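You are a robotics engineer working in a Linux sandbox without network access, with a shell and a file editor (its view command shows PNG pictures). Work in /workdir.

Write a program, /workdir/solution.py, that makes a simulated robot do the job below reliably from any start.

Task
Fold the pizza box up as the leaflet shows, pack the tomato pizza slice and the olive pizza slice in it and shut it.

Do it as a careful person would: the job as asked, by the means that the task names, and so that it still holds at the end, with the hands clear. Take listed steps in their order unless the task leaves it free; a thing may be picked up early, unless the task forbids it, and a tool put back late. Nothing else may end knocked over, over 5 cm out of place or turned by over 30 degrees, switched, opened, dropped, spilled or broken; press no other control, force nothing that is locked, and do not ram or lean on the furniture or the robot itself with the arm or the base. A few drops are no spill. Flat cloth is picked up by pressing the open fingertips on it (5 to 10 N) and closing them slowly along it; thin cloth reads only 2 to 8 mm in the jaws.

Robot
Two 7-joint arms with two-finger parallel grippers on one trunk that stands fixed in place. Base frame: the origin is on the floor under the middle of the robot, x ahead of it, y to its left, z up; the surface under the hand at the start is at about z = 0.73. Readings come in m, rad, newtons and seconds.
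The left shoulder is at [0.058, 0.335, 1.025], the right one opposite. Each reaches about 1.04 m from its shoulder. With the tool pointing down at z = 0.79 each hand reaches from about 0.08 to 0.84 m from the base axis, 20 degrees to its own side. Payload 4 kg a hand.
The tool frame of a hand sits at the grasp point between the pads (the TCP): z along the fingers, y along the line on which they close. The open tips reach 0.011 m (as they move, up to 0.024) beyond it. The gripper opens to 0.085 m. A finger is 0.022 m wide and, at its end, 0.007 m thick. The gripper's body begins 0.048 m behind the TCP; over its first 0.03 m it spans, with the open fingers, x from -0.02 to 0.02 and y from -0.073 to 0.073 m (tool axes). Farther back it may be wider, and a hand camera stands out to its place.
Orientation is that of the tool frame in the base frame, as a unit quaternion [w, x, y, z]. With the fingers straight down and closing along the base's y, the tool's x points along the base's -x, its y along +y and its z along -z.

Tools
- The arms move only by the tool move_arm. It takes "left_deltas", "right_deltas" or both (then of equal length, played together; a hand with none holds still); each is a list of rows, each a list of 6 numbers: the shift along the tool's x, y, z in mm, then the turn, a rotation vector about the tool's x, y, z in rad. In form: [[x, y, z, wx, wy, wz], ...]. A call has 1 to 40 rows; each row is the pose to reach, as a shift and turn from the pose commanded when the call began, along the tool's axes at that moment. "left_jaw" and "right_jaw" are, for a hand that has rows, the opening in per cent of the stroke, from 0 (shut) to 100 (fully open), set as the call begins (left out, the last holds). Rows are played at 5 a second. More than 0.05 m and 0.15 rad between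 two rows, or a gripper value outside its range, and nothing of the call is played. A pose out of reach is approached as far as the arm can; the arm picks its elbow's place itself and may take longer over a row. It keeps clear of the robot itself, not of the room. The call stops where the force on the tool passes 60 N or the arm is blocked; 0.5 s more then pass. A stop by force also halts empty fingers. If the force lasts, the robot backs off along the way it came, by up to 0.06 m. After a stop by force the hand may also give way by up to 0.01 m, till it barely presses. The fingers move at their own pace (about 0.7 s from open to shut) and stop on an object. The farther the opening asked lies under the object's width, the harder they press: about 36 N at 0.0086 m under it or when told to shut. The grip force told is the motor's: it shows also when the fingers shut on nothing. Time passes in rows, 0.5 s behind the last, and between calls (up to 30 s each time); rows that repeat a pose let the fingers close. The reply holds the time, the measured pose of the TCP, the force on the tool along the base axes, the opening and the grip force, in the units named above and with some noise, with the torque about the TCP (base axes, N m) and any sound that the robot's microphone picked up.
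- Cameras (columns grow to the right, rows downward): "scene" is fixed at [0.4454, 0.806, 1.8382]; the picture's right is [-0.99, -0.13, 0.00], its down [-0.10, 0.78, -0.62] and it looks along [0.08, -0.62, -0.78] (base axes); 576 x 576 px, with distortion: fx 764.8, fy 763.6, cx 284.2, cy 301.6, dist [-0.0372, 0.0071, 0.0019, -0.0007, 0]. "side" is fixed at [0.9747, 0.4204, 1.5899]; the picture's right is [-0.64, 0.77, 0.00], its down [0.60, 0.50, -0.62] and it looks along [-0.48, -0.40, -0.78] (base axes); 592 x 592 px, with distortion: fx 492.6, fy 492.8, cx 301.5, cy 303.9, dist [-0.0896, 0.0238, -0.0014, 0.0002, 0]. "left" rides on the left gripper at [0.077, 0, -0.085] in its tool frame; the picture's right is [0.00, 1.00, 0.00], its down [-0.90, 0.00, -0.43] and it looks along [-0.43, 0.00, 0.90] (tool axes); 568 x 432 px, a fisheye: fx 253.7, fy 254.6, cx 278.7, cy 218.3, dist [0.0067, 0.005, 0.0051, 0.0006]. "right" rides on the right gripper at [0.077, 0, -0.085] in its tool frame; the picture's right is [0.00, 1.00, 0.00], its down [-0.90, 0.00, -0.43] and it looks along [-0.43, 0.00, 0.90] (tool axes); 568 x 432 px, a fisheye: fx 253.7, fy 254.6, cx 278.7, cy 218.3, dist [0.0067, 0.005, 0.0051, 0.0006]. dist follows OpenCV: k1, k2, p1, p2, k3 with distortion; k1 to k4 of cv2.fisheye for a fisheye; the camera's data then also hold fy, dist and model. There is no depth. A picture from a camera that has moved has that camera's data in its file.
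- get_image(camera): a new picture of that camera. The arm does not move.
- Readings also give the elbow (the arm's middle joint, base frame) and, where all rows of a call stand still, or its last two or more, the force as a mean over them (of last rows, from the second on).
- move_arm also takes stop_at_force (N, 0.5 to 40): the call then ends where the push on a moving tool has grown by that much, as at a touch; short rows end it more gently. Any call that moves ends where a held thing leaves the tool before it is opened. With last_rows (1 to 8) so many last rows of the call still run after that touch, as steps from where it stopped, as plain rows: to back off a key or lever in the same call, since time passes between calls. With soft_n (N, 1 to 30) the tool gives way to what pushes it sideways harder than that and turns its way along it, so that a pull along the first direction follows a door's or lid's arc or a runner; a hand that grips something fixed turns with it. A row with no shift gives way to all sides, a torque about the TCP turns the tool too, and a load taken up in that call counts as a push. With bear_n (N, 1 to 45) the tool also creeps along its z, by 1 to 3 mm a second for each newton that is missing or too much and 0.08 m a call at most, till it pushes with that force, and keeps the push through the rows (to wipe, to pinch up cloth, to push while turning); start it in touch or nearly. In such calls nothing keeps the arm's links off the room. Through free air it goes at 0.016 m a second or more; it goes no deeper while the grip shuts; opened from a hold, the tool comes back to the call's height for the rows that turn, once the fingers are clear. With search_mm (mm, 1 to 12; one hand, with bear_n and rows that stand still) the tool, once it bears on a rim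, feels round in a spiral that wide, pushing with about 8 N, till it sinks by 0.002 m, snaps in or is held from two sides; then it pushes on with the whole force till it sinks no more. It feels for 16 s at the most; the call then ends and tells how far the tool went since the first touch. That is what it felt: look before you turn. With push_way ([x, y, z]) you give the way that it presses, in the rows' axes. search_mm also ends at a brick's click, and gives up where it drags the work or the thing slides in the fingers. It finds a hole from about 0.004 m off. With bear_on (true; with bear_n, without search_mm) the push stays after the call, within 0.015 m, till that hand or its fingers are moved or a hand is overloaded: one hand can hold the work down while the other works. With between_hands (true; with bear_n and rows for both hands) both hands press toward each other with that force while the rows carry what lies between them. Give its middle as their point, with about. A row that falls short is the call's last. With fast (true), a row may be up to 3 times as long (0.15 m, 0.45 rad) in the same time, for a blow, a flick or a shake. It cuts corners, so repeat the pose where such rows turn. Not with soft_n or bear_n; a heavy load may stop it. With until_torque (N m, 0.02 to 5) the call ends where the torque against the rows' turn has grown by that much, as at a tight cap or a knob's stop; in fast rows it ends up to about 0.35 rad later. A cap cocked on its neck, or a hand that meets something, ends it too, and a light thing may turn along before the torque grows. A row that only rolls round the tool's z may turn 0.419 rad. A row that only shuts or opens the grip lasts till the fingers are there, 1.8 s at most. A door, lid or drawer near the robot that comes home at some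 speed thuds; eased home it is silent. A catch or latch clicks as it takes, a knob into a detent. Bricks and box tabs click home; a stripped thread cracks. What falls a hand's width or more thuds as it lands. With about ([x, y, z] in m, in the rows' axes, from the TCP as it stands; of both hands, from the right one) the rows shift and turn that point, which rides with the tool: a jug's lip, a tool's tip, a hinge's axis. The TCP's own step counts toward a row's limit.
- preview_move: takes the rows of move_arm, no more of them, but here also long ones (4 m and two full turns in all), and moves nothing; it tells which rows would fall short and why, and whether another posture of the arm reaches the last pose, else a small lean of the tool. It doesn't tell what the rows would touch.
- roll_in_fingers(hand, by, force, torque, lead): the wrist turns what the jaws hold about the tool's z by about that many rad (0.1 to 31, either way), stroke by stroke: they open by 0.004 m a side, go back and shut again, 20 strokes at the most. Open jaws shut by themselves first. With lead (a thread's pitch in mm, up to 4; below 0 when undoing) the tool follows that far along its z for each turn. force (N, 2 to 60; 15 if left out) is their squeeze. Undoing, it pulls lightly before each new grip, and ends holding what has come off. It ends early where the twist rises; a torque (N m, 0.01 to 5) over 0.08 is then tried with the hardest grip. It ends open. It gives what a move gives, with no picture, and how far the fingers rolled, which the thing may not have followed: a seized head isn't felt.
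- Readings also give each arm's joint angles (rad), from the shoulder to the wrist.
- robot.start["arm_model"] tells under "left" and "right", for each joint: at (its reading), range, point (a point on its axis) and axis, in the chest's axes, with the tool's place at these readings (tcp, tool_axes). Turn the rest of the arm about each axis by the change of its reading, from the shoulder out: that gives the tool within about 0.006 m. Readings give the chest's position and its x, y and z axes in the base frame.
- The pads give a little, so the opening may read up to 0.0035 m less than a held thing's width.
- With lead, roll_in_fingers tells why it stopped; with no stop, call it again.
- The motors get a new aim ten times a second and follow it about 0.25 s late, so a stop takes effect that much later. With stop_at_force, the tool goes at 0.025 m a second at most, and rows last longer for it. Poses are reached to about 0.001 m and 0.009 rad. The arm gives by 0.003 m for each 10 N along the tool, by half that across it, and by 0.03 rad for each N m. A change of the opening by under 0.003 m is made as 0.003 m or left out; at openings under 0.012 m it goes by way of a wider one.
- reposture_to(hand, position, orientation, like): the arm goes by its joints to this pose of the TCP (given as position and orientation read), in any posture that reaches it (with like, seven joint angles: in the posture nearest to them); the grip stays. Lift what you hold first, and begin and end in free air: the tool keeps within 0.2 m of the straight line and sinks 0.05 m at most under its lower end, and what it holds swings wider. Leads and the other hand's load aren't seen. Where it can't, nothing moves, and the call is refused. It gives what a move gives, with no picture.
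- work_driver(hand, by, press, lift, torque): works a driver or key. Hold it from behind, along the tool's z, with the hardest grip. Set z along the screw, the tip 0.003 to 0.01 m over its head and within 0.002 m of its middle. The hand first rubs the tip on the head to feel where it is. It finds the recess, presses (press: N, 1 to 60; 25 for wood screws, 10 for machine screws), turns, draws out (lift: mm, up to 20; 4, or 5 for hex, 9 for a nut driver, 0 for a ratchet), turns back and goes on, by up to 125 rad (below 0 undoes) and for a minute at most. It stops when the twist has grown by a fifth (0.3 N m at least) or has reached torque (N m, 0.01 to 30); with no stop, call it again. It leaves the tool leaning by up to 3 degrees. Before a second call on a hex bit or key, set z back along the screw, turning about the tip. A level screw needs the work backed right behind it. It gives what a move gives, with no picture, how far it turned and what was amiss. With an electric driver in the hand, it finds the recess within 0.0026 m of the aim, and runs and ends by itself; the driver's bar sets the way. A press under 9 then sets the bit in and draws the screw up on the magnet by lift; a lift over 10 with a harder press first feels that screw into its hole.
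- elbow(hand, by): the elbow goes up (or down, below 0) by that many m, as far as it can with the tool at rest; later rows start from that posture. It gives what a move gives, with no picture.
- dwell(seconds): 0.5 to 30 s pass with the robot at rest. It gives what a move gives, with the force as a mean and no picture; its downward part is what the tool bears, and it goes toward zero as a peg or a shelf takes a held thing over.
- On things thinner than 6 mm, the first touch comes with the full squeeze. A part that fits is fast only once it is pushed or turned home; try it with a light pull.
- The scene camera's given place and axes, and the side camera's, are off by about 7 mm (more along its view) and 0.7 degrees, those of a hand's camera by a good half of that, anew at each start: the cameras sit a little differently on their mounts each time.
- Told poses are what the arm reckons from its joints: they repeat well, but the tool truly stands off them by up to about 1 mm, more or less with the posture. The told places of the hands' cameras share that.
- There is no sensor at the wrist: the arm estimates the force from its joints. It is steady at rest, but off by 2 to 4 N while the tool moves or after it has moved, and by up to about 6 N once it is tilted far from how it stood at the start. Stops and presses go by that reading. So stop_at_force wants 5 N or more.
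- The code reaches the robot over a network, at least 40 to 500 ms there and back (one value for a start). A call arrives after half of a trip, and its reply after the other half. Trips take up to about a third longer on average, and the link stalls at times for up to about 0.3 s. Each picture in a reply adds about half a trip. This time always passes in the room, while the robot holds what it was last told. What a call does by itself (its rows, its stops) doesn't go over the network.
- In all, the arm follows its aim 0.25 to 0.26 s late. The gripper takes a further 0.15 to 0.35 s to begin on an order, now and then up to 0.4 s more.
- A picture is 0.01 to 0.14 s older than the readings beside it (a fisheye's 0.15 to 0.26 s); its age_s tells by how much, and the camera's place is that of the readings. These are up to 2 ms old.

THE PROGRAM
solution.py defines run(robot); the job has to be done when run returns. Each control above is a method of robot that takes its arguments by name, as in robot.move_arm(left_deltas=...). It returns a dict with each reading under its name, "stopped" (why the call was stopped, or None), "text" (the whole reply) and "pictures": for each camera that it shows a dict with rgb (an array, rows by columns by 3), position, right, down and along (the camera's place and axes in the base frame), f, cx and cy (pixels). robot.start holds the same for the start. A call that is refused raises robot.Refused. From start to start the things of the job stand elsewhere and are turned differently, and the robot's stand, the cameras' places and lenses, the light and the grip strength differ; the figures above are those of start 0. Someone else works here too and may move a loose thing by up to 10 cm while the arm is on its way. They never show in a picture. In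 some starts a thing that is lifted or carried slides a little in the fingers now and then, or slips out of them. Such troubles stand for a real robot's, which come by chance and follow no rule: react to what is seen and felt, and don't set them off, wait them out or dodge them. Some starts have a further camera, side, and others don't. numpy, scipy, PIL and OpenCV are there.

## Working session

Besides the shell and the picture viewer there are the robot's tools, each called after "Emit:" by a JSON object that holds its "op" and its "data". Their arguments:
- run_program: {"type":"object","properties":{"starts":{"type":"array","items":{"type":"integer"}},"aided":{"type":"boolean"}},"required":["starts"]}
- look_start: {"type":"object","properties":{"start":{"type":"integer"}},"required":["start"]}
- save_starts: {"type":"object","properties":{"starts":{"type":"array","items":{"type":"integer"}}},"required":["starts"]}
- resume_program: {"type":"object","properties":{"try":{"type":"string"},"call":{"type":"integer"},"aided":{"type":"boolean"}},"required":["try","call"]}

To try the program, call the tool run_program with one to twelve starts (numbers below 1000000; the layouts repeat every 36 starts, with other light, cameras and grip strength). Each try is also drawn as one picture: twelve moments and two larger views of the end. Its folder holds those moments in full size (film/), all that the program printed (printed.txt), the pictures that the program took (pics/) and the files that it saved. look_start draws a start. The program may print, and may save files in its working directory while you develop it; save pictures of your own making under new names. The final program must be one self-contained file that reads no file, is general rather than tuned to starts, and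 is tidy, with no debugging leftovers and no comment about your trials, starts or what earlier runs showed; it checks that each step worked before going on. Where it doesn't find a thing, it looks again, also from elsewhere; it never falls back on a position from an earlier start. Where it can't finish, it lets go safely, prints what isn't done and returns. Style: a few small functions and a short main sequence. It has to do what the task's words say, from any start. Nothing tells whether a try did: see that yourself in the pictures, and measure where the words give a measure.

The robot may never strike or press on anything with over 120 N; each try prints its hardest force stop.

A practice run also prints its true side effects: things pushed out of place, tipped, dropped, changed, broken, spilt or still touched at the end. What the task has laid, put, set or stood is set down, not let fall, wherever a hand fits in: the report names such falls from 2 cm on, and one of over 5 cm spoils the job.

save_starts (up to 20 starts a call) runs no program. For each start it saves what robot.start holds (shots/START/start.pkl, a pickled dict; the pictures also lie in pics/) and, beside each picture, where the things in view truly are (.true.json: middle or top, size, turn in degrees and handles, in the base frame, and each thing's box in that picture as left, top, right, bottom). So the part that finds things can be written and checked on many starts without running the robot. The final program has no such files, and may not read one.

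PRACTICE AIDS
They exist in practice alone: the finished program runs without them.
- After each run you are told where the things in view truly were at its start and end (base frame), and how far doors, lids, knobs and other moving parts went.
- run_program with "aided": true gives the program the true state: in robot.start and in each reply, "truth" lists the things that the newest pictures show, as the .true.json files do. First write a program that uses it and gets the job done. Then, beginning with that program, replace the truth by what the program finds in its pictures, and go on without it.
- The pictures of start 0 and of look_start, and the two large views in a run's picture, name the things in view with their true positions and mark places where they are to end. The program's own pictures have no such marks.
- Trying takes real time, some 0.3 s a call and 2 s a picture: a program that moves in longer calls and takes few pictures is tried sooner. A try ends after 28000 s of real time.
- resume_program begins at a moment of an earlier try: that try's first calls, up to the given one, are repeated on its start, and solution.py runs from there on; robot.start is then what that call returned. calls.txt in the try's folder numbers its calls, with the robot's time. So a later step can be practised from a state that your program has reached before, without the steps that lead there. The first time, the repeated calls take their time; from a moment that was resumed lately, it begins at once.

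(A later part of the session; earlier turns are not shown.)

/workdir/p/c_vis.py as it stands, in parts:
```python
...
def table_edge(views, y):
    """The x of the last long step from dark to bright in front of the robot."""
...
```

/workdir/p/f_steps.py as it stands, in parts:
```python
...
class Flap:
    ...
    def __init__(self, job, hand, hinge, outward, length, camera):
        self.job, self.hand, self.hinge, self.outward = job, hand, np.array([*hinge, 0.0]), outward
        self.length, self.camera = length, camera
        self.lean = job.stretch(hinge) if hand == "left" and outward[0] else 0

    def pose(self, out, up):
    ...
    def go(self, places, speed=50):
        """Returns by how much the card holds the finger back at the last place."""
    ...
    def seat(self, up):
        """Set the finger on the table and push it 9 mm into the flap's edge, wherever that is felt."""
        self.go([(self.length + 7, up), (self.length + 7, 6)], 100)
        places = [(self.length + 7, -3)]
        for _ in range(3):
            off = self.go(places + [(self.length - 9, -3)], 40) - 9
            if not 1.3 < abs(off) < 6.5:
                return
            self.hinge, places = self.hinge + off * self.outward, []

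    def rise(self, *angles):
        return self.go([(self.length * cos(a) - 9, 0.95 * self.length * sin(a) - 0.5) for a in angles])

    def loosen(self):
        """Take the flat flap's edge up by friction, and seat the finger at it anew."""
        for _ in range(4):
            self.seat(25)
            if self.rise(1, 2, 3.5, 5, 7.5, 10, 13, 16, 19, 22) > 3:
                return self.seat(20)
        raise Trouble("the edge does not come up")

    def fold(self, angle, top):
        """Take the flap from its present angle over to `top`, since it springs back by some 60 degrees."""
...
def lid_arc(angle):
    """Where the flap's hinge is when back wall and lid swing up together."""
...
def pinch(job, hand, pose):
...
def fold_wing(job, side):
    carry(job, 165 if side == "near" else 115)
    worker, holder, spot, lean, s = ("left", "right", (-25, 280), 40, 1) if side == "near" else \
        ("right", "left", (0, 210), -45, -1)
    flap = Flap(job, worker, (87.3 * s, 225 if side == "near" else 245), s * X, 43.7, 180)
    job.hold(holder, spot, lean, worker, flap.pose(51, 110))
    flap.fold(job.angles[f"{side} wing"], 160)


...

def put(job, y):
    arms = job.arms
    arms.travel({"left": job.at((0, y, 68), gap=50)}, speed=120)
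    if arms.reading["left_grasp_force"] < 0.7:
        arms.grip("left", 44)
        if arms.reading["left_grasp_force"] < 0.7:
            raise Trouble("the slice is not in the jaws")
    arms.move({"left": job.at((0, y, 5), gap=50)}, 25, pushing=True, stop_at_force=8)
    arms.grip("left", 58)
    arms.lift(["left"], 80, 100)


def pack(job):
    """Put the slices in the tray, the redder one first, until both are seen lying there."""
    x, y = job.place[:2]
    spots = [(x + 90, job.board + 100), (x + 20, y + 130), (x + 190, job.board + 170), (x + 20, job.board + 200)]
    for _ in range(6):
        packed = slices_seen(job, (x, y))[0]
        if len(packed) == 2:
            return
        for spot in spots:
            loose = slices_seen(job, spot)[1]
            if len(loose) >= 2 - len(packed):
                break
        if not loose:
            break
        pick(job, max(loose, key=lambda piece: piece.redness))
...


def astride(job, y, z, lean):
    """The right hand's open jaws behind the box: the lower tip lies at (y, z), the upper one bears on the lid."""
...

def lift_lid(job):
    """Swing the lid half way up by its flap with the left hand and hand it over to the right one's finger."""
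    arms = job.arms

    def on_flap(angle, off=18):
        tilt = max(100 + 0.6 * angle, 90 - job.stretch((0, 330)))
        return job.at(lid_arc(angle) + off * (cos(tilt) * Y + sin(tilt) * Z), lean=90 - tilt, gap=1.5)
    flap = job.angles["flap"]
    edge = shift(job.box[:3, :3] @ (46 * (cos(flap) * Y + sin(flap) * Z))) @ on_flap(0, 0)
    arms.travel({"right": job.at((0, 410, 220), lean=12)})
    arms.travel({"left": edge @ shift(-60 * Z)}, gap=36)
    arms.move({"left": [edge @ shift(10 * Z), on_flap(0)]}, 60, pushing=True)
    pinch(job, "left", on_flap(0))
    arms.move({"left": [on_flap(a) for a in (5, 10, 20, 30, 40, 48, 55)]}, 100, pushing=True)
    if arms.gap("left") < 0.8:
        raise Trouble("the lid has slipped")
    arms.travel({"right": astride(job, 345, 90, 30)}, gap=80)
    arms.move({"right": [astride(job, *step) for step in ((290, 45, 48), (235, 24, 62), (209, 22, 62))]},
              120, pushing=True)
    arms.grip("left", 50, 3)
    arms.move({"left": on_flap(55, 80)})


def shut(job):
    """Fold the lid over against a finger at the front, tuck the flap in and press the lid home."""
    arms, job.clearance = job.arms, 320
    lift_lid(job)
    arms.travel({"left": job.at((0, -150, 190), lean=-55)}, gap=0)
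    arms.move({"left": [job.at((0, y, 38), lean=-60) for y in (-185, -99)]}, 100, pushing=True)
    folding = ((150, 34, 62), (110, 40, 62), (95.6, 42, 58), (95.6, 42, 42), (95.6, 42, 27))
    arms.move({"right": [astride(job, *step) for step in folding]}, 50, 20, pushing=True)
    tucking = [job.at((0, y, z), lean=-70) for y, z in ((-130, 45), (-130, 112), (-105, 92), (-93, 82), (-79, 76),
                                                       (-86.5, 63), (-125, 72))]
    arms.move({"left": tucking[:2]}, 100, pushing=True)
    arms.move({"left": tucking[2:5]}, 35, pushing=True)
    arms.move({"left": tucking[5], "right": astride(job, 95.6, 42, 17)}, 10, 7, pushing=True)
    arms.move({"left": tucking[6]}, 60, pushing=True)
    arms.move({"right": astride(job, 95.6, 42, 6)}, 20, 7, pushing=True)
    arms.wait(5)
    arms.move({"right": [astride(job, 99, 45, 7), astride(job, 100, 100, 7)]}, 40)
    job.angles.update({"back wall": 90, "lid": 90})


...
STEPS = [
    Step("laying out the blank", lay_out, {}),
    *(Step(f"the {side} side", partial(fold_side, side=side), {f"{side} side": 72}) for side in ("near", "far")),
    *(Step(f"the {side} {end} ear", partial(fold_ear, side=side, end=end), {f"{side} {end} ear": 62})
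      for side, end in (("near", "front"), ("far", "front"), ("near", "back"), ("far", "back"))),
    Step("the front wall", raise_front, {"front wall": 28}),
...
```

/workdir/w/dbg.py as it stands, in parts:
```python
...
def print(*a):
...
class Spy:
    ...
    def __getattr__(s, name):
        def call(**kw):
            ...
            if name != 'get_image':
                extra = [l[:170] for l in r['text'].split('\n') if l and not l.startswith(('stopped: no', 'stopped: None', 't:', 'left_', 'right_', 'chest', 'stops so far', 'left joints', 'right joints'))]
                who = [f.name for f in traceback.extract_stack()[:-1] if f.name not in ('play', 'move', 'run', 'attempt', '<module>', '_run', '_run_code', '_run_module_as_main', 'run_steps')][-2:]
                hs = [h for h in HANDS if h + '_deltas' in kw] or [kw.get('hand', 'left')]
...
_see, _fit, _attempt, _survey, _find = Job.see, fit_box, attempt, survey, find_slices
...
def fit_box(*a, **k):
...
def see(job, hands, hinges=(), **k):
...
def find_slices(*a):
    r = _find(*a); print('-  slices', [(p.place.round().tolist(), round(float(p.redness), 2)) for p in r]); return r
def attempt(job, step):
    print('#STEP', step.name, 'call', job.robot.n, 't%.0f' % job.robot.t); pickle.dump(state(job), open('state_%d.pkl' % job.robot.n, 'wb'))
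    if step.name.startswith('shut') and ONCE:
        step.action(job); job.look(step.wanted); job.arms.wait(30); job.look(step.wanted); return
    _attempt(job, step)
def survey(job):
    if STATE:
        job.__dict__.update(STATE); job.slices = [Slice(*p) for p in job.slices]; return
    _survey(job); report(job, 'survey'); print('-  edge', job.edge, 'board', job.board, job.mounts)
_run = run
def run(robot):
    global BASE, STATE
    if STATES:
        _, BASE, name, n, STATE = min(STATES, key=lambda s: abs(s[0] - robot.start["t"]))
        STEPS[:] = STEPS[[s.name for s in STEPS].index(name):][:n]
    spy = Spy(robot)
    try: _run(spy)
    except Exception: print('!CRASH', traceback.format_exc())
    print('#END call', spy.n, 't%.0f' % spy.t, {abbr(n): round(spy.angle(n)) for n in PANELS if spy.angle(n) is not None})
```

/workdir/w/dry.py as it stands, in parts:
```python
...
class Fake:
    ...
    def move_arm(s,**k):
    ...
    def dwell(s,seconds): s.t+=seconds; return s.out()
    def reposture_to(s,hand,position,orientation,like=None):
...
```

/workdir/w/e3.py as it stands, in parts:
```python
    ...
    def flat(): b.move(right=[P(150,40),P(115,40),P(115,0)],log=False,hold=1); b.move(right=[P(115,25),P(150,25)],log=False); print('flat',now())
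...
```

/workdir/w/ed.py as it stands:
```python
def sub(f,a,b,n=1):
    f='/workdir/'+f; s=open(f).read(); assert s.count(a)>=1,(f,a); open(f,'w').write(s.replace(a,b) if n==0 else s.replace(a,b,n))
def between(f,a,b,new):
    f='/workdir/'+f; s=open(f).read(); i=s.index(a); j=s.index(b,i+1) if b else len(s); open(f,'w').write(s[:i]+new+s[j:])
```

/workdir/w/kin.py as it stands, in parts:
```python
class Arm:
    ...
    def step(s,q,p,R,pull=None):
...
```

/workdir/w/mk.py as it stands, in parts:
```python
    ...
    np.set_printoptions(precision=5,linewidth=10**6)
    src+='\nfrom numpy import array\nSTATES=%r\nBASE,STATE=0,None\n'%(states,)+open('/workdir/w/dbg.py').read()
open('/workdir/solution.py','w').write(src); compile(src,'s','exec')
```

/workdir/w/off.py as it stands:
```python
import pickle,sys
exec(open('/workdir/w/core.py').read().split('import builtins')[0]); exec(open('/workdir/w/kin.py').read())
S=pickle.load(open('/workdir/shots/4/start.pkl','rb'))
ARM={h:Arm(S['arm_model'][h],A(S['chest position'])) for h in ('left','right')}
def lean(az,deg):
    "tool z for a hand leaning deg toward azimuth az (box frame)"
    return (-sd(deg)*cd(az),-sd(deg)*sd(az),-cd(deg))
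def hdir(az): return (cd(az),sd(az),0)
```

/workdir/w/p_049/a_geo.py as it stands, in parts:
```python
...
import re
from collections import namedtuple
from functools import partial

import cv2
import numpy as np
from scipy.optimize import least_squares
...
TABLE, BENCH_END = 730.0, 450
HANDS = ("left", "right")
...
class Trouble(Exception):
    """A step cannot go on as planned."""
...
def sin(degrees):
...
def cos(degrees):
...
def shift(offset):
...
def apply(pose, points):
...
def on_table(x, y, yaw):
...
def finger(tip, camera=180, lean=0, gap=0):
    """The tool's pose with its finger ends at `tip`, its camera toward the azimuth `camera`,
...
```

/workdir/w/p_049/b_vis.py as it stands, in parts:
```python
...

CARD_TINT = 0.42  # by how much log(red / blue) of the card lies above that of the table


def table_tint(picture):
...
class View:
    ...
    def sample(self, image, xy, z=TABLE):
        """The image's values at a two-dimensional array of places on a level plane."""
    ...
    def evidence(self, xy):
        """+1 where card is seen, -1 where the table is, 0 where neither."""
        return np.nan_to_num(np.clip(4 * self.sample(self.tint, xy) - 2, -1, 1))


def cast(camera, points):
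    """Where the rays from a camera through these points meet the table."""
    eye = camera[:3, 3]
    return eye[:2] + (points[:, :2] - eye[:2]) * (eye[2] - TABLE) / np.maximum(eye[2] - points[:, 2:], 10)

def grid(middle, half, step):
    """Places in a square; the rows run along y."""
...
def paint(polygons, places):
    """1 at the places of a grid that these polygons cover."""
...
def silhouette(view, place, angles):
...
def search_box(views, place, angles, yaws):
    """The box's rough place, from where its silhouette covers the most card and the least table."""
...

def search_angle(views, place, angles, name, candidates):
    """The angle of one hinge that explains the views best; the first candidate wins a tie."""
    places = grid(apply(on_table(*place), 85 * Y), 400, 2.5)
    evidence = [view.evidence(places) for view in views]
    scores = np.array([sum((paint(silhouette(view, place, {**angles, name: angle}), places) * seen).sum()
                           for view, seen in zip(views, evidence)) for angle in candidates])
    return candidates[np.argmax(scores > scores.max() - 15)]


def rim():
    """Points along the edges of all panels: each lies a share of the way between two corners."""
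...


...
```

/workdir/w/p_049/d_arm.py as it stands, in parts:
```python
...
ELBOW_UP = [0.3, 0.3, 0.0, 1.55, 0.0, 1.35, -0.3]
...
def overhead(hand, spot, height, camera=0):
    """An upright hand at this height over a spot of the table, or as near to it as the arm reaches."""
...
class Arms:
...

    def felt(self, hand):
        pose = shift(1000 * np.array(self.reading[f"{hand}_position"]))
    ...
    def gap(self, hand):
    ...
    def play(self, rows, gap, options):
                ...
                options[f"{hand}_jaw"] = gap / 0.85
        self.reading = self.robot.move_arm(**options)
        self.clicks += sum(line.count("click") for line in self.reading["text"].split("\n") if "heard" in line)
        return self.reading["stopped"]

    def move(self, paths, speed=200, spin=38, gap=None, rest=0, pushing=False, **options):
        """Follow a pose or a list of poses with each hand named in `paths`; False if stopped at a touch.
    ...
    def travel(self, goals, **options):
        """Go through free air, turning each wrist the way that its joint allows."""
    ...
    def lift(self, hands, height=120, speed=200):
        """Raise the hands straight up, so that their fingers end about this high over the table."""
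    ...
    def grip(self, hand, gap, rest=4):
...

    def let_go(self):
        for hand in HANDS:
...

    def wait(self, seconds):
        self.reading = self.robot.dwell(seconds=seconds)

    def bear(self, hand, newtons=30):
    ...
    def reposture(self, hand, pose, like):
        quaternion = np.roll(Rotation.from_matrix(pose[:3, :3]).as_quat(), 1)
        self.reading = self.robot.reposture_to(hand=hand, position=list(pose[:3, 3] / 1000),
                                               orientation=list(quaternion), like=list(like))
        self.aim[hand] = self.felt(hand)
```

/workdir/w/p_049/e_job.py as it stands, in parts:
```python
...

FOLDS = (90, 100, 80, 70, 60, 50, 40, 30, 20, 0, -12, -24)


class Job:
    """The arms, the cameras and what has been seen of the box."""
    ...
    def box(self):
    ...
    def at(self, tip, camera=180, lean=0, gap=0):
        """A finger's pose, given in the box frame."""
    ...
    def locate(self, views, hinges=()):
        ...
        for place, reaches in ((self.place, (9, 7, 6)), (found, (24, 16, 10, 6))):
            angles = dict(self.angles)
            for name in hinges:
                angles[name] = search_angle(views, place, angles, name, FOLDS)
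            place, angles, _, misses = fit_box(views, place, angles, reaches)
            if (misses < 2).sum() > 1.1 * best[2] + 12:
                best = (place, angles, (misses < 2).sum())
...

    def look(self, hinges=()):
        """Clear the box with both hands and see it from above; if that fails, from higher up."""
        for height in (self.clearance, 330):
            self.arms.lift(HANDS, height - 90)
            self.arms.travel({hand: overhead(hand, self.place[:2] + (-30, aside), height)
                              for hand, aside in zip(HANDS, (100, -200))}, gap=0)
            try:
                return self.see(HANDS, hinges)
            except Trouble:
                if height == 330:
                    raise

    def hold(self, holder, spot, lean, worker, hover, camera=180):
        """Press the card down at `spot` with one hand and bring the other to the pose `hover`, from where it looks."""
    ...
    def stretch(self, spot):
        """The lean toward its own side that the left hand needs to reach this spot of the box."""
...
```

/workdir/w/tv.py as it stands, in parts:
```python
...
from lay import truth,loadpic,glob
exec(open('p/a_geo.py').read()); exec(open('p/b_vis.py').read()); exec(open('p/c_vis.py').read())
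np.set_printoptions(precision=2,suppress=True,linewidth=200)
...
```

View /workdir/w/a.png

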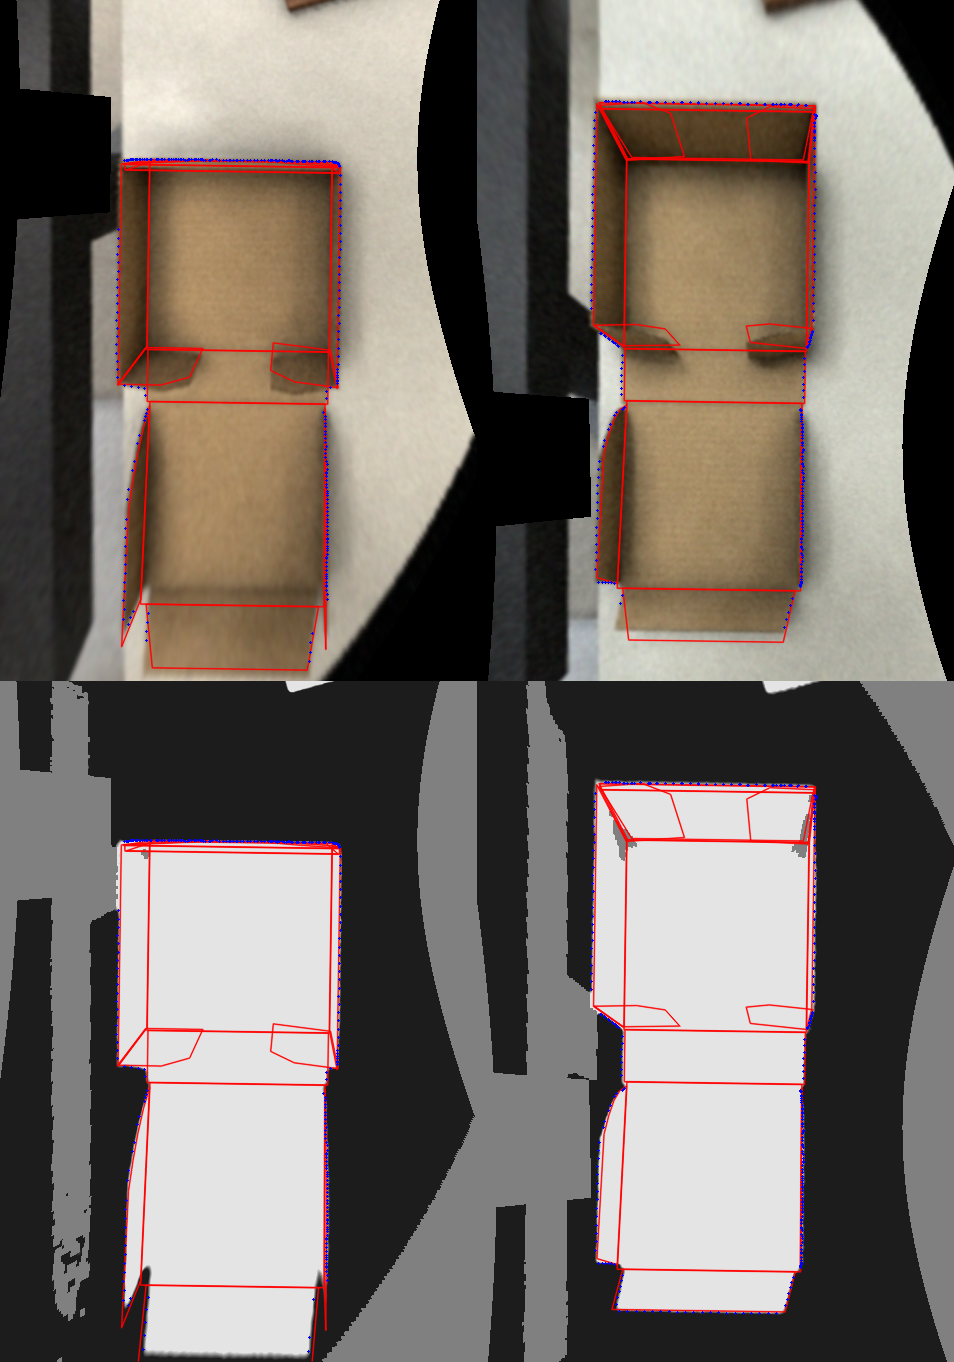

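```bash
cd /workdir; python3 - <<'E'
import re,glob
for run in ['048_start55','048_start63','048_start64','048_start89','049_start39','049_start55','049_start63','049_start64','052_start39','052_start40','052_start55','052_start64','054_start64']:
    L=open(f'runs/{run}/log.txt').read().split('\n'); step=None; out=[]
    for i,l in enumerate(L):
        if l.startswith('#STEP'): step=l[6:].split(' call')[0]
        if 'rise.go' in l and 'seat.go' in L[i-1]:
            f=lambda s:re.search(r'F\[(.*?)\]',s)[1].replace(' ','')
            F=[abs(int(x)) for x in f(l).split(',')]
            out.append(f"{step.replace('the ','')[:7]}:{f(L[i-1])}{'+' if max(F[:2])>3 else ' FAIL'}")
    print(run,' '.join(out))
E
```

```text
048_start55 near si:-13,1,2 FAIL near si:-14,-2,0+ near si:-13,-2,2+ far sid:12,0,0 FAIL far sid:11,1,1+ far sid:10,1,2+
048_start63 
048_start64 near si:-10,1,6+ near si:-9,2,6 FAIL near si:-8,3,6+ near si:-8,1,7+ far sid:17,0,-1+ far sid:15,1,0+ far sid:14,3,-1+
048_start89 near si:-14,0,5+ near si:-14,-2,6+ far sid:13,1,0 FAIL far sid:12,2,1+ far sid:12,3,1+
049_start39 near si:-13,-1,9+ near si:-15,1,10+ far sid:2,-1,4 FAIL far sid:2,-1,4 FAIL far sid:1,0,2 FAIL far sid:1,0,2 FAIL far sid:1,0,2 FAIL far sid:8,1,-1+ far sid:15,0,0+ far sid:14,-2,-1+ far sid:16,0,0+ front w:1,12,5+ front w:4,10,4 FAIL back wa:-2,-17,6+ back wa:-1,-17,6+ near wi:-10,1,5+ near wi:-9,2,6+ far win:14,-3,0 FAIL far win:14,-2,0 FAIL far win:14,-2,0+ far win:13,0,1+
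049_start55 near si:-13,-1,4+ near si:-11,0,5+ far sid:11,-1,2+ far sid:12,1,1+ front w:-2,11,5+ front w:0,11,4 FAIL
049_start63 near si:-12,-1,5 FAIL near si:-14,0,4+ near si:-12,-1,3+ far sid:14,-1,0+ far sid:13,0,0+ front w:1,12,5+ front w:2,12,4 FAIL back wa:0,-16,1+ back wa:0,-14,1+ near wi:-11,1,4+ near wi:-9,1,5+ far win:15,-2,0+ far win:13,-1,1+
049_start64 near si:-9,1,6+ near si:-10,1,5+ far sid:14,1,-2 FAIL far sid:15,3,0+
052_start39 near si:-10,-2,7 FAIL near si:-11,0,8+ near si:-11,-1,7+ far sid:13,2,2+ far sid:13,0,2+ front w:1,14,8+ front w:-1,14,7 FAIL back wa:-1,-22,4+ back wa:0,-17,4+ near wi:-12,4,6+ near wi:-10,0,4+ far win:12,-1,2+ far win:12,0,0+ flap:0,-3,5 FAIL flap:-2,-2,6 FAIL flap:-1,-4,6 FAIL flap:0,-3,5 FAIL
052_start40 near si:-15,0,7+ near si:-17,0,8+ far sid:14,0,5+ far sid:14,0,1+ front w:1,17,13+ front w:0,15,10 FAIL back wa:-3,-19,10+ back wa:-1,-20,9+ near wi:-13,2,7+ near wi:-12,2,7+ far win:14,0,2+ far win:12,0,1+
052_start55 near si:-15,1,4+ near si:-13,2,3+ far sid:14,1,2+ far sid:13,0,2+ front w:0,15,9+ front w:-4,13,8 FAIL back wa:-2,-15,4+ back wa:-1,-17,4+ near wi:-9,2,4 FAIL near wi:-11,2,2 FAIL near wi:-10,0,4 FAIL near wi:-9,1,3 FAIL near wi:-11,2,7+ near wi:-9,0,4+ far win:9,1,3+ far win:8,2,5+
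052_start64 near si:-11,4,6+ near si:-9,2,6+ far sid:17,0,-2+ far sid:14,3,1+
054_start64 front w:-2,14,12+ front w:0,13,9 FAIL front w:0,14,10+ front w:1,13,9 FAIL
```

```bash
cd /workdir; python3 - <<'E'
import sys; sys.path.insert(0,'w')
from ed import *
sub('p/b_vis.py','''    evidence = [view.evidence(places) for view in views]
    scores = np.array([sum((paint(silhouette(view, place, {**angles, name: angle}), places) * seen).sum()
                           for view, seen in zip(views, evidence)) for angle in candidates])
    return candidates[np.argmax(scores > scores.max() - 15)]''','''    evidence = [view.evidence(places) * view.steepness(places) ** 3 for view in views]
    scores = np.array([sum((paint(silhouette(view, place, {**angles, name: angle}), places) * seen).sum()
                           for view, seen in zip(views, evidence)) for angle in candidates])
    return candidates[np.argmax(scores > scores.max() - 8)]''')
sub('p/b_vis.py','''        return np.nan_to_num(np.clip(4 * self.sample(self.tint, xy) - 2, -1, 1))
''','''        return np.nan_to_num(np.clip(4 * self.sample(self.tint, xy) - 2, -1, 1))

    def steepness(self, xy):
        """1 straight under the camera, less where it sees the table at a slant."""
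        height = self.camera[2, 3] - TABLE
        return height / np.hypot(height, np.linalg.norm(xy - self.camera[:2, 3], axis=-1))
''')
E
time python3 w/ev.py 052_start39 052_start40 052_start55 052_start64 049_start63 049_start39 053_start39 054_start64
```

```text
  052_start39 104 [ 0.2 -1.1 -0.2] 389 ['fbear 91/81']
  052_start39 188 [ 2.   0.8 -0. ] 481 ['flap 29/39']
  052_start39 233 [ 2.8 -0.1 -0. ] 597 []
  052_start39 247 [2.5 1.1 0.2] 550 []
  052_start39 267 [2.9 0.2 0.1] 549 []
  052_start39 281 [ 2.9  0.1 -0. ] 560 []
  052_start40 335 [ 0.4 -2.6  0.1] 443 []
  052_start55 259 [3.  1.4 0.1] 544 []
  052_start55 273 [ 3.   0.1 -0.1] 560 []
  052_start55 336 [  1.9 -24.9  -0.2] 207 ['lid 9/42', 'bwall 79/46']
  052_start55 341 [  5.3 -29.4   0.1] 225 ['lid 0/42', 'bwall 90/46']
  052_start64 51 [ 2.8 -1.4  0.4] 252 []

  049_start39 187 [ 2.5 -2.2 -0.7] 492 []
  049_start39 228 [ 1.   1.2 -0.1] 459 ['flap 23/38']
  049_start39 280 [ 2.7  0.3 -0.1] 530 []
  049_start39 355 [5.2 0.7 0.2] 391 ['lid 12/33', 'bwall 53/66']
  049_start39 362 [ 4.7 -0.6 -0.7] 689 []
  049_start39 369 [ 4.  -0.3 -0.5] 672 []
  053_start39 326 [ 5.8 -1.1 -0. ] 720 []
  053_start39 331 [ 5.2 -0.8  0.1] 728 []

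114 mean [ 1.04 -1.26 -0.08] rms [1.72 3.79 0.19]
real	1m39.938s
user	3m5.687s
sys	0m4.868s
```

```bash
cd /workdir; cp -r p w/p_054; python3 - <<'E'
import sys; sys.path.insert(0,'w')
from ed import *
sub('p/a_geo.py','from collections import namedtuple\nfrom functools import partial\n','from collections import namedtuple\nfrom contextlib import suppress\nfrom functools import partial\nfrom itertools import product\n')
between('p/b_vis.py','def search_angle(','def rim():','''def search_angles(views, place, angles, names):
    """The angles, with those of the named hinges chosen to explain the views best; upright ones win a tie."""
    places = grid(apply(on_table(*place), 85 * Y), 400, 2.5)
    evidence = [view.evidence(places) * view.steepness(places) ** 3 for view in views]
    candidates = [{**angles, **dict(zip(names, folds))} for folds in product(FOLDS, repeat=len(names))]
    scores = np.array([sum((paint(silhouette(view, place, candidate), places) * seen).sum()
                           for view, seen in zip(views, evidence)) for candidate in candidates])
    return candidates[np.argmax(scores > scores.max() - 8)]


''')
sub('p/b_vis.py','above that of the table\n','above that of the table\nFOLDS = (90, 100, 80, 70, 60, 50, 40, 30, 20, 0, -12, -24)\n')
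sub('p/e_job.py','FOLDS = (90, 100, 80, 70, 60, 50, 40, 30, 20, 0, -12, -24)\n\n\n','')
sub('p/e_job.py','''            angles = dict(self.angles)
            for name in hinges:
                angles[name] = search_angle(views, place, angles, name, FOLDS)
            place, angles, _, misses = fit_box(views, place, angles, reaches)
''','''            angles = search_angles(views, place, self.angles, hinges)
            place, angles, _, misses = fit_box(views, place, angles, reaches)
''')
between('p/e_job.py','    def look(self','    def hold(','''    def look(self, hinges=()):
        """Clear the box with both hands and see it from above; if that fails, from higher up and farther apart."""
        for height, asides in ((self.clearance, (100, -200)), (340, (160, -240))):
            with suppress(Trouble):
                self.arms.lift(HANDS, height - 90)
                self.arms.travel({hand: overhead(hand, self.place[:2] + (-30, aside), height)
                                  for hand, aside in zip(HANDS, asides)}, gap=0)
                return self.see(HANDS, hinges)
        raise Trouble("the box is not seen")

''')
between('p/e_job.py','def survey(job)',None,'''def survey_from(job, ahead, aside):
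    """See the flat blank with the cameras turned both ways, which also tells how they sit on the hands."""
    views = []
    for camera in (180, 0):
        x, likes = (470, [job.robot.start[f"{hand}_joint angles"] for hand in HANDS]) if camera else \\
            (job.place[0] - 20, [ELBOW_UP] * 2)
        for hand, y, like in zip(HANDS, (130, -250), likes):
            job.arms.reposture(hand, finger((x + ahead, y + aside, TABLE + 320), camera), like)
        views += [job.view(hand) for hand in HANDS]
        job.place = search_box(views[-2:], job.place, {}, range(0, 360, 4))
    place, _, mounts, misses = fit_box(views, job.place, {}, mounts=True)
    if len(misses) < 300 or np.mean(misses < 1.5) < 0.85:
        raise Trouble("the views of the blank do not agree")
    job.place, job.mounts, job.edge = place, mounts, table_edge(views, place[1])
    job.slices = max((find_slices(view, (480, 100), 360) for view in views[::2]), key=len)
    if len(job.slices) < 2:
        raise Trouble("the slices are not both seen")


def survey(job):
    """Find the blank, the table's edge and the slices; if need be, from other places."""
    job.arms.move({hand: shift(40 * Z) @ job.arms.aim[hand] for hand in HANDS}, gap=0)
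    for offset in ((0, 0), (40, 80), (-40, -50), (0, 140)):
        try:
            return survey_from(job, *offset)
        except Trouble as trouble:
            print(f"looking round: {trouble}")
    raise Trouble("the things on the table are not found")


''')
# arms
between('p/d_arm.py','    def let_go(self)','    def wait(','''    def holds_slice(self, hand):
        return 40 < self.gap(hand) < 57 and self.reading[f"{hand}_grasp_force"] > 0.7

    def let_go(self):
        """Open the jaws that hold something; a slice is set down first."""
        for hand in HANDS:
            if self.holds_slice(hand):
                down = shift((TABLE + 26 - self.aim[hand][2, 3]) * Z) @ self.aim[hand]
                self.move({hand: down}, 25, pushing=True, stop_at_force=8)
            if self.gap(hand) > 0.8:
                self.grip(hand, min(self.gap(hand) + 20, 85))

''')
sub('p/d_arm.py','''        self.reading = self.robot.reposture_to(hand=hand, position=list(pose[:3, 3] / 1000),
                                               orientation=list(quaternion), like=list(like))
''','''        self.call("reposture_to", hand=hand, position=list(pose[:3, 3] / 1000),
                  orientation=list(quaternion), like=list(like))
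''')
sub('p/d_arm.py','        self.reading = self.robot.move_arm(**options)\n','        self.call("move_arm", **options)\n')
sub('p/d_arm.py','''        self.clicks += sum(line.count("click") for line in self.reading["text"].split("\\n") if "heard" in line)
''','')
sub('p/d_arm.py','        self.reading = self.robot.dwell(seconds=seconds)\n','        self.call("dwell", seconds=seconds)\n')
sub('p/d_arm.py','    def felt(self, hand):','''    def call(self, control, **arguments):
        try:
            self.reading = getattr(self.robot, control)(**arguments)
        except self.robot.Refused as refusal:
            raise Trouble(refusal) from refusal
        self.clicks += sum(line.count("click") for line in self.reading["text"].split("\\n") if "heard" in line)

    def felt(self, hand):''')
# flap: more push at each try
f='p/f_steps.py'
sub(f,'self.length, self.camera = length, camera\n','self.length, self.camera, self.push = length, camera, 9\n')
sub(f,'"""Set the finger on the table and push it 9 mm into the flap\'s edge, wherever that is felt."""','"""Set the finger on the table and aim it `push` mm into the flap\'s edge, wherever that is felt."""')
sub(f,'off = self.go(places + [(self.length - 9, -3)], 40) - 9','off = self.go(places + [(self.length - self.push, -3)], 40) - self.push')
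sub(f,'(self.length * cos(a) - 9, 0.95','(self.length * cos(a) - self.push, 0.95')
sub(f,'''        for _ in range(4):
            self.seat(25)''','''        for self.push in (9, 9, 10.5, 12):
            self.seat(25)''')
sub(f,'''    flap.fold(job.angles[f"{side} wing"], 160)
''','''    job.angles["lid"] = 1
    flap.fold(job.angles[f"{side} wing"], 160)
''')
between(f,'def put(job, y)','def pack(job)','''def still_held(arms):
    """Whether the slice is in the jaws; a slack grip is tightened a little first."""
    if not arms.holds_slice("left"):
        arms.grip("left", 44)
    return arms.holds_slice("left")


def put(job, y):
    arms = job.arms
    if still_held(arms):
        arms.travel({"left": job.at((0, y, 68), gap=50)}, speed=120)
        if still_held(arms):
            arms.move({"left": job.at((0, y, 5), gap=50)}, 25, pushing=True, stop_at_force=8)
    arms.grip("left", 58)
    arms.lift(["left"], 80, 100)


''')
between(f,'def lift_lid(job)','    arms.travel({"left": job.at((0, -150, 190)','''def lift_lid(job):
    """Swing the lid half way up by its flap with the left hand."""
    arms = job.arms

    def on_flap(angle, off=18):
        tilt = max(100 + 0.6 * angle, 90 - job.stretch((0, 330)))
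        return job.at(lid_arc(angle) + off * (cos(tilt) * Y + sin(tilt) * Z), lean=90 - tilt, gap=1.5)
    flap = job.angles["flap"]
    edge = shift(job.box[:3, :3] @ (46 * (cos(flap) * Y + sin(flap) * Z))) @ on_flap(0, 0)
    arms.travel({"right": job.at((0, 410, 220), lean=12)})
    arms.travel({"left": edge @ shift(-60 * Z)}, gap=36)
    arms.move({"left": [edge @ shift(10 * Z), on_flap(0)]}, 60, pushing=True)
    pinch(job, "left", on_flap(0))
    arms.move({"left": [on_flap(a) for a in (5, 10, 20, 30, 40, 48, 55)]}, 100, pushing=True)
    if arms.gap("left") < 0.8:
        raise Trouble("the lid has slipped")


def back_lid(job):
    """Bring the right hand in behind the raised lid, which the left one lifts first if it lies flat."""
    arms, lying = job.arms, job.angles["back wall"] < 25
    if lying:
        lift_lid(job)
    arms.travel({"right": astride(job, 345, 90, 30)}, gap=80)
    arms.move({"right": [astride(job, *step) for step in ((290, 45, 48), (235, 24, 62), (209, 22, 62))]},
              120, pushing=True)
    if lying:
        arms.grip("left", 50, 3)
        arms.move({"left": arms.aim["left"] @ shift(-62 * Z)})


def shut(job):
    """Fold the lid over against a finger at the front, tuck the flap in and press the lid home."""
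    arms, job.clearance = job.arms, 320
    back_lid(job)
''')
sub(f,'astride(job, 95.6, 42, 6)','astride(job, 95.6, 42, 7.5)')
sub(f,'[astride(job, 99, 45, 7), astride(job, 100, 100, 7)]','[astride(job, 99, 45, 8), astride(job, 100, 100, 8)]')
between(f,'def attempt(job, step)',None,'''def attempt(job, step):
    """Do a step and look whether its hinges stand as wanted; four tries."""
    for _ in range(4):
        try:
            step.action(job)
            worked = True
        except Trouble as trouble:
            print(f"{step.name}: {trouble}")
            job.arms.let_go()
            worked = False
        if step.wanted or not worked:
            job.look(step.wanted)
        if worked and all(job.angles[name] >= least for name, least in step.wanted.items()):
            return
    raise Trouble(f"{step.name} did not work")


def run(robot):
    job, left_to_do = Job(robot), list(STEPS)
    try:
        survey(job)
        for step in STEPS:
            attempt(job, step)
            left_to_do.remove(step)
    except Trouble as trouble:
        print(f"Stopped: {trouble}. Not done: {', '.join(step.name for step in left_to_do)}.")
        with suppress(Trouble):
            job.arms.let_go()
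            job.arms.lift(HANDS, 250)
''')
sub('w/dbg.py',"if f.name not in ('play',","if f.name not in ('call', 'play',")
sub('w/dbg.py',"""    if step.name.startswith('shut') and ONCE:
        step.action(job); job.look(step.wanted); job.arms.wait(30); job.look(step.wanted); return
    _attempt(job, step)""","""    _attempt(job, step)
    if step.name.startswith('shut'): job.arms.wait(20); job.look(step.wanted)""")
E
python3 w/mk.py; cat w/dry.py | head -60; time python3 w/ev.py 052_start55 049_start39 053_start39 049_start63
```

```text
"""dry.py layouts...: play the program against a kinematic stand-in: python errors, reach, hand-to-hand room"""
import sys,glob,pickle,traceback,numpy as np
sys.path.insert(0,'/workdir/w')
K={}; exec(open('/workdir/w/off.py').read(),K)
from lay import truth
G={}; exec(compile(''.join(open(f).read() for f in sorted(glob.glob('/workdir/p/*.py'))),'prog','exec'),G)
globals().update({k:G[k] for k in 'shift turn Rotation HANDS apply on_table Slice'.split()})
class Fake:
    class Refused(Exception): pass
    def __init__(s,S):
        s.start=S; s.r=dict(S); s.r['text']=''; s.r['stopped']=None; s.t=0; s.n=0; s.worst={}; s.jaw={h:85 for h in HANDS}
        s.P={h:G['Arms'](s).aim[h] for h in HANDS}
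    def who(s): return '.'.join([f.name for f in traceback.extract_stack() if f.filename=='prog' and f.name not in('play','move','run','attempt')][:2])
    def out(s):
        for h in HANDS:
            s.r[h+'_position']=s.P[h][:3,3]/1000; s.r[h+'_orientation']=np.roll(Rotation.from_matrix(s.P[h][:3,:3]).as_quat(),1)
            w=s.jaw[h]; who=s.who()
            s.r[h+'_gripper_width']=(w or (6.5 if 'carry' in who or 'lock' in who else 1.5))/1000; s.r[h+'_grasp_force']=2
        s.r['text']='heard: click' ; s.n+=1
        return dict(s.r)
    def check(s,hs):
        who=s.who(); W=s.worst.setdefault(who,dict(gap=999,miss=0,lim=9,ymin=9,xmax=0))
        pl=lambda h:(s.P[h][:3,3]/1000,s.P[h][:3,:3])
        if np.linalg.norm(s.P['left'][:3,3]-s.P['right'][:3,3])<330: W['gap']=min(W['gap'],K['gap'](pl('left'),int(s.jaw['left']),pl('right'),int(s.jaw['right'])))
        for h in hs:
            best=None
            for q3 in (0,-0.5,0.5,-1,1):
                q,e,m=K['ARM'][h].ik(*pl(h),q3)
                if best is None or (e>0.002,-m)<(best[1]>0.002,-best[2]): best=(q,e,m)
                if e<0.002 and m>0.15: break
            W['miss']=max(W['miss'],best[1]*1000); W['lim']=min(W['lim'],best[2])
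            pts=K['hp'](pl(h),int(s.jaw[h])); low=pts[pts[:,2]<1.0]; W["ymin"]=min(W["ymin"],pts[:,1].min())
            if len(low): W['ymin']=min(W['ymin'],low[:,1].min()); W['xmax']=max(W['xmax'],low[:,0].max())
    def move_arm(s,**k):
        hs=[h for h in HANDS if h+'_deltas' in k]; P0=dict(s.P); n=len(k[hs[0]+'_deltas']); assert 1<=n<=40
        for h in hs:
            if h+'_jaw' in k: assert 0<=k[h+'_jaw']<=100; s.jaw[h]=k[h+'_jaw']*0.85
        for i in range(n):
            for h in hs:
                d=np.array(k[h+'_deltas'][i]); new=P0[h]@shift(d[:3])@turn(np.degrees(d[3:])); st=np.linalg.inv(s.P[h])@new
                assert np.linalg.norm(st[:3,3])<=50 and np.radians(np.linalg.norm(G['turn_of'](st)))<=0.15,s.who()
                s.P[h]=new
            if GEO and (i==n-1 or i%4==3): s.check(hs)
        s.t+=n/5+0.7
        return s.out()
    def dwell(s,seconds): s.t+=seconds; return s.out()
    def reposture_to(s,hand,position,orientation,like=None):
        s.P[hand]=shift(np.array(position)*1000); s.P[hand][:3,:3]=Rotation.from_quat(np.roll(orientation,-1)).as_matrix(); return s.out()
GEO='q' not in sys.argv
_go=G['Flap'].go
G['Flap'].go=lambda s,*a,**k:(_go(s,*a,**k),9)[1]
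for lay in [int(a) for a in sys.argv[1:] if a!='q']:
    T=truth(lay); S=pickle.load(open(f'/workdir/shots/{lay}/start.pkl','rb')); rb=Fake(S); st={'packed':0}
    pc=lambda t,r:Slice(np.r_[np.array(t['centre'][:2])*1000,t['yaw']],r)
    def survey(job):
        b=T['pizza box']; job.place=np.r_[np.array(b['centre'][:2])*1000,b['yaw']%360]
        job.edge=T['bottle pump']['centre'][0]*1000-325 if 'bottle pump' in T else {27:276,0:326,5:326,12:326,6:276,24:276,18:276}.get(lay,226)
        job.slices=[pc(T['tomato pizza slice'],1.5),pc(T['olive pizza slice'],1.2)]; st['job']=job
        for h,y in zip(HANDS,(130,-250)): job.arms.reposture(h,G['finger']((400,y,1050),0),[0]*7)
    def see(job,hands,hinges=(),**k):
  052_start55 259 [3.  1.4 0.1] 544 []
  052_start55 273 [ 3.   0.1 -0.1] 560 []
  049_start39 187 [ 2.5 -2.2 -0.7] 492 []
  049_start39 228 [ 1.   1.2 -0.1] 459 ['flap 23/38']
  049_start39 280 [ 2.7  0.3 -0.1] 530 []
  049_start39 355 [5.2 0.7 0.2] 391 ['lid 12/33', 'bwall 53/66']
  049_start39 362 [ 4.7 -0.6 -0.7] 687 []
  049_start39 369 [ 4.  -0.3 -0.5] 672 []
  053_start39 326 [ 5.8 -1.1 -0. ] 720 []
  053_start39 331 [ 5.2 -0.8  0.1] 728 []

64 mean [ 1.1  -0.69 -0.12] rms [1.88 1.17 0.21]
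real	1m2.793s
user	1m54.243s
sys	0m1.318s
```

```bash
cd /workdir; sed -n 60,100p w/dry.py; python3 w/dry.py q 3 4 19 2>&1 | tail -20
```

```text
    def see(job,hands,hinges=(),**k):
        for n in hinges: job.angles[n]=90
    def wrap_(name,after):
        f=ORIG.setdefault(name,G[name]) 
        def g(job,*a,**k): f(job,*a,**k); after(job,*a,**k)
        G[name]=g
    ORIG=globals().setdefault('ORIG',{})
    def dragged(job,goal):
        m=np.r_[apply(job.box,(0,85,0))[:2],job.place[2]]; w=goal-m; w[2]=G['wrap'](w[2]); m=m+w/max(1,np.linalg.norm(w[:2])/140,abs(w[2])/35)
        job.place=np.r_[apply(on_table(*m),(0,-85,0))[:2],m[2]]
    def pulled(job,b): job.place=job.place-(0,110,0)
    def putted(job,*a): st['packed']+=1
    wrap_('drag',dragged); wrap_('pull_from_under',pulled); wrap_('put',putted)
    def find(view,mid,half=0,**k):
        job=st['job']; return [Slice(np.r_[apply(job.box,(0,(53,-22)[i],0))[:2],0],p.redness) if i<st['packed'] else p for i,p in enumerate(job.slices)]
    G['survey']=survey; G['Job'].see=see; G['Job'].confirm=lambda *a:0; G['Job'].view=lambda job,h:None; G['find_slices']=find
    G['run'](rb); print('layout',lay,'calls',rb.n,'t %.0f'%rb.t,'edge %.0f'%st['job'].edge,'board %.0f'%st['job'].board,st['job'].place.round())
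    for who,W in rb.worst.items():
        if W['gap']<(10 if 'lock' in who else 15) or W['miss']>2 or W['lim']<0.04 or W['ymin']<-0.75 or W['xmax']>st['job'].edge/1000+0.43: print('   ',who,{k:round(float(v),2) for k,v in W.items()})
layout 3 calls 246 t 568 edge 226 board 221 [341. -10. 180.]
layout 4 calls 246 t 571 edge 176 board 161 [310 -10 180]
layout 19 calls 252 t 582 edge 176 board 8 [ 310. -127.  180.]
```

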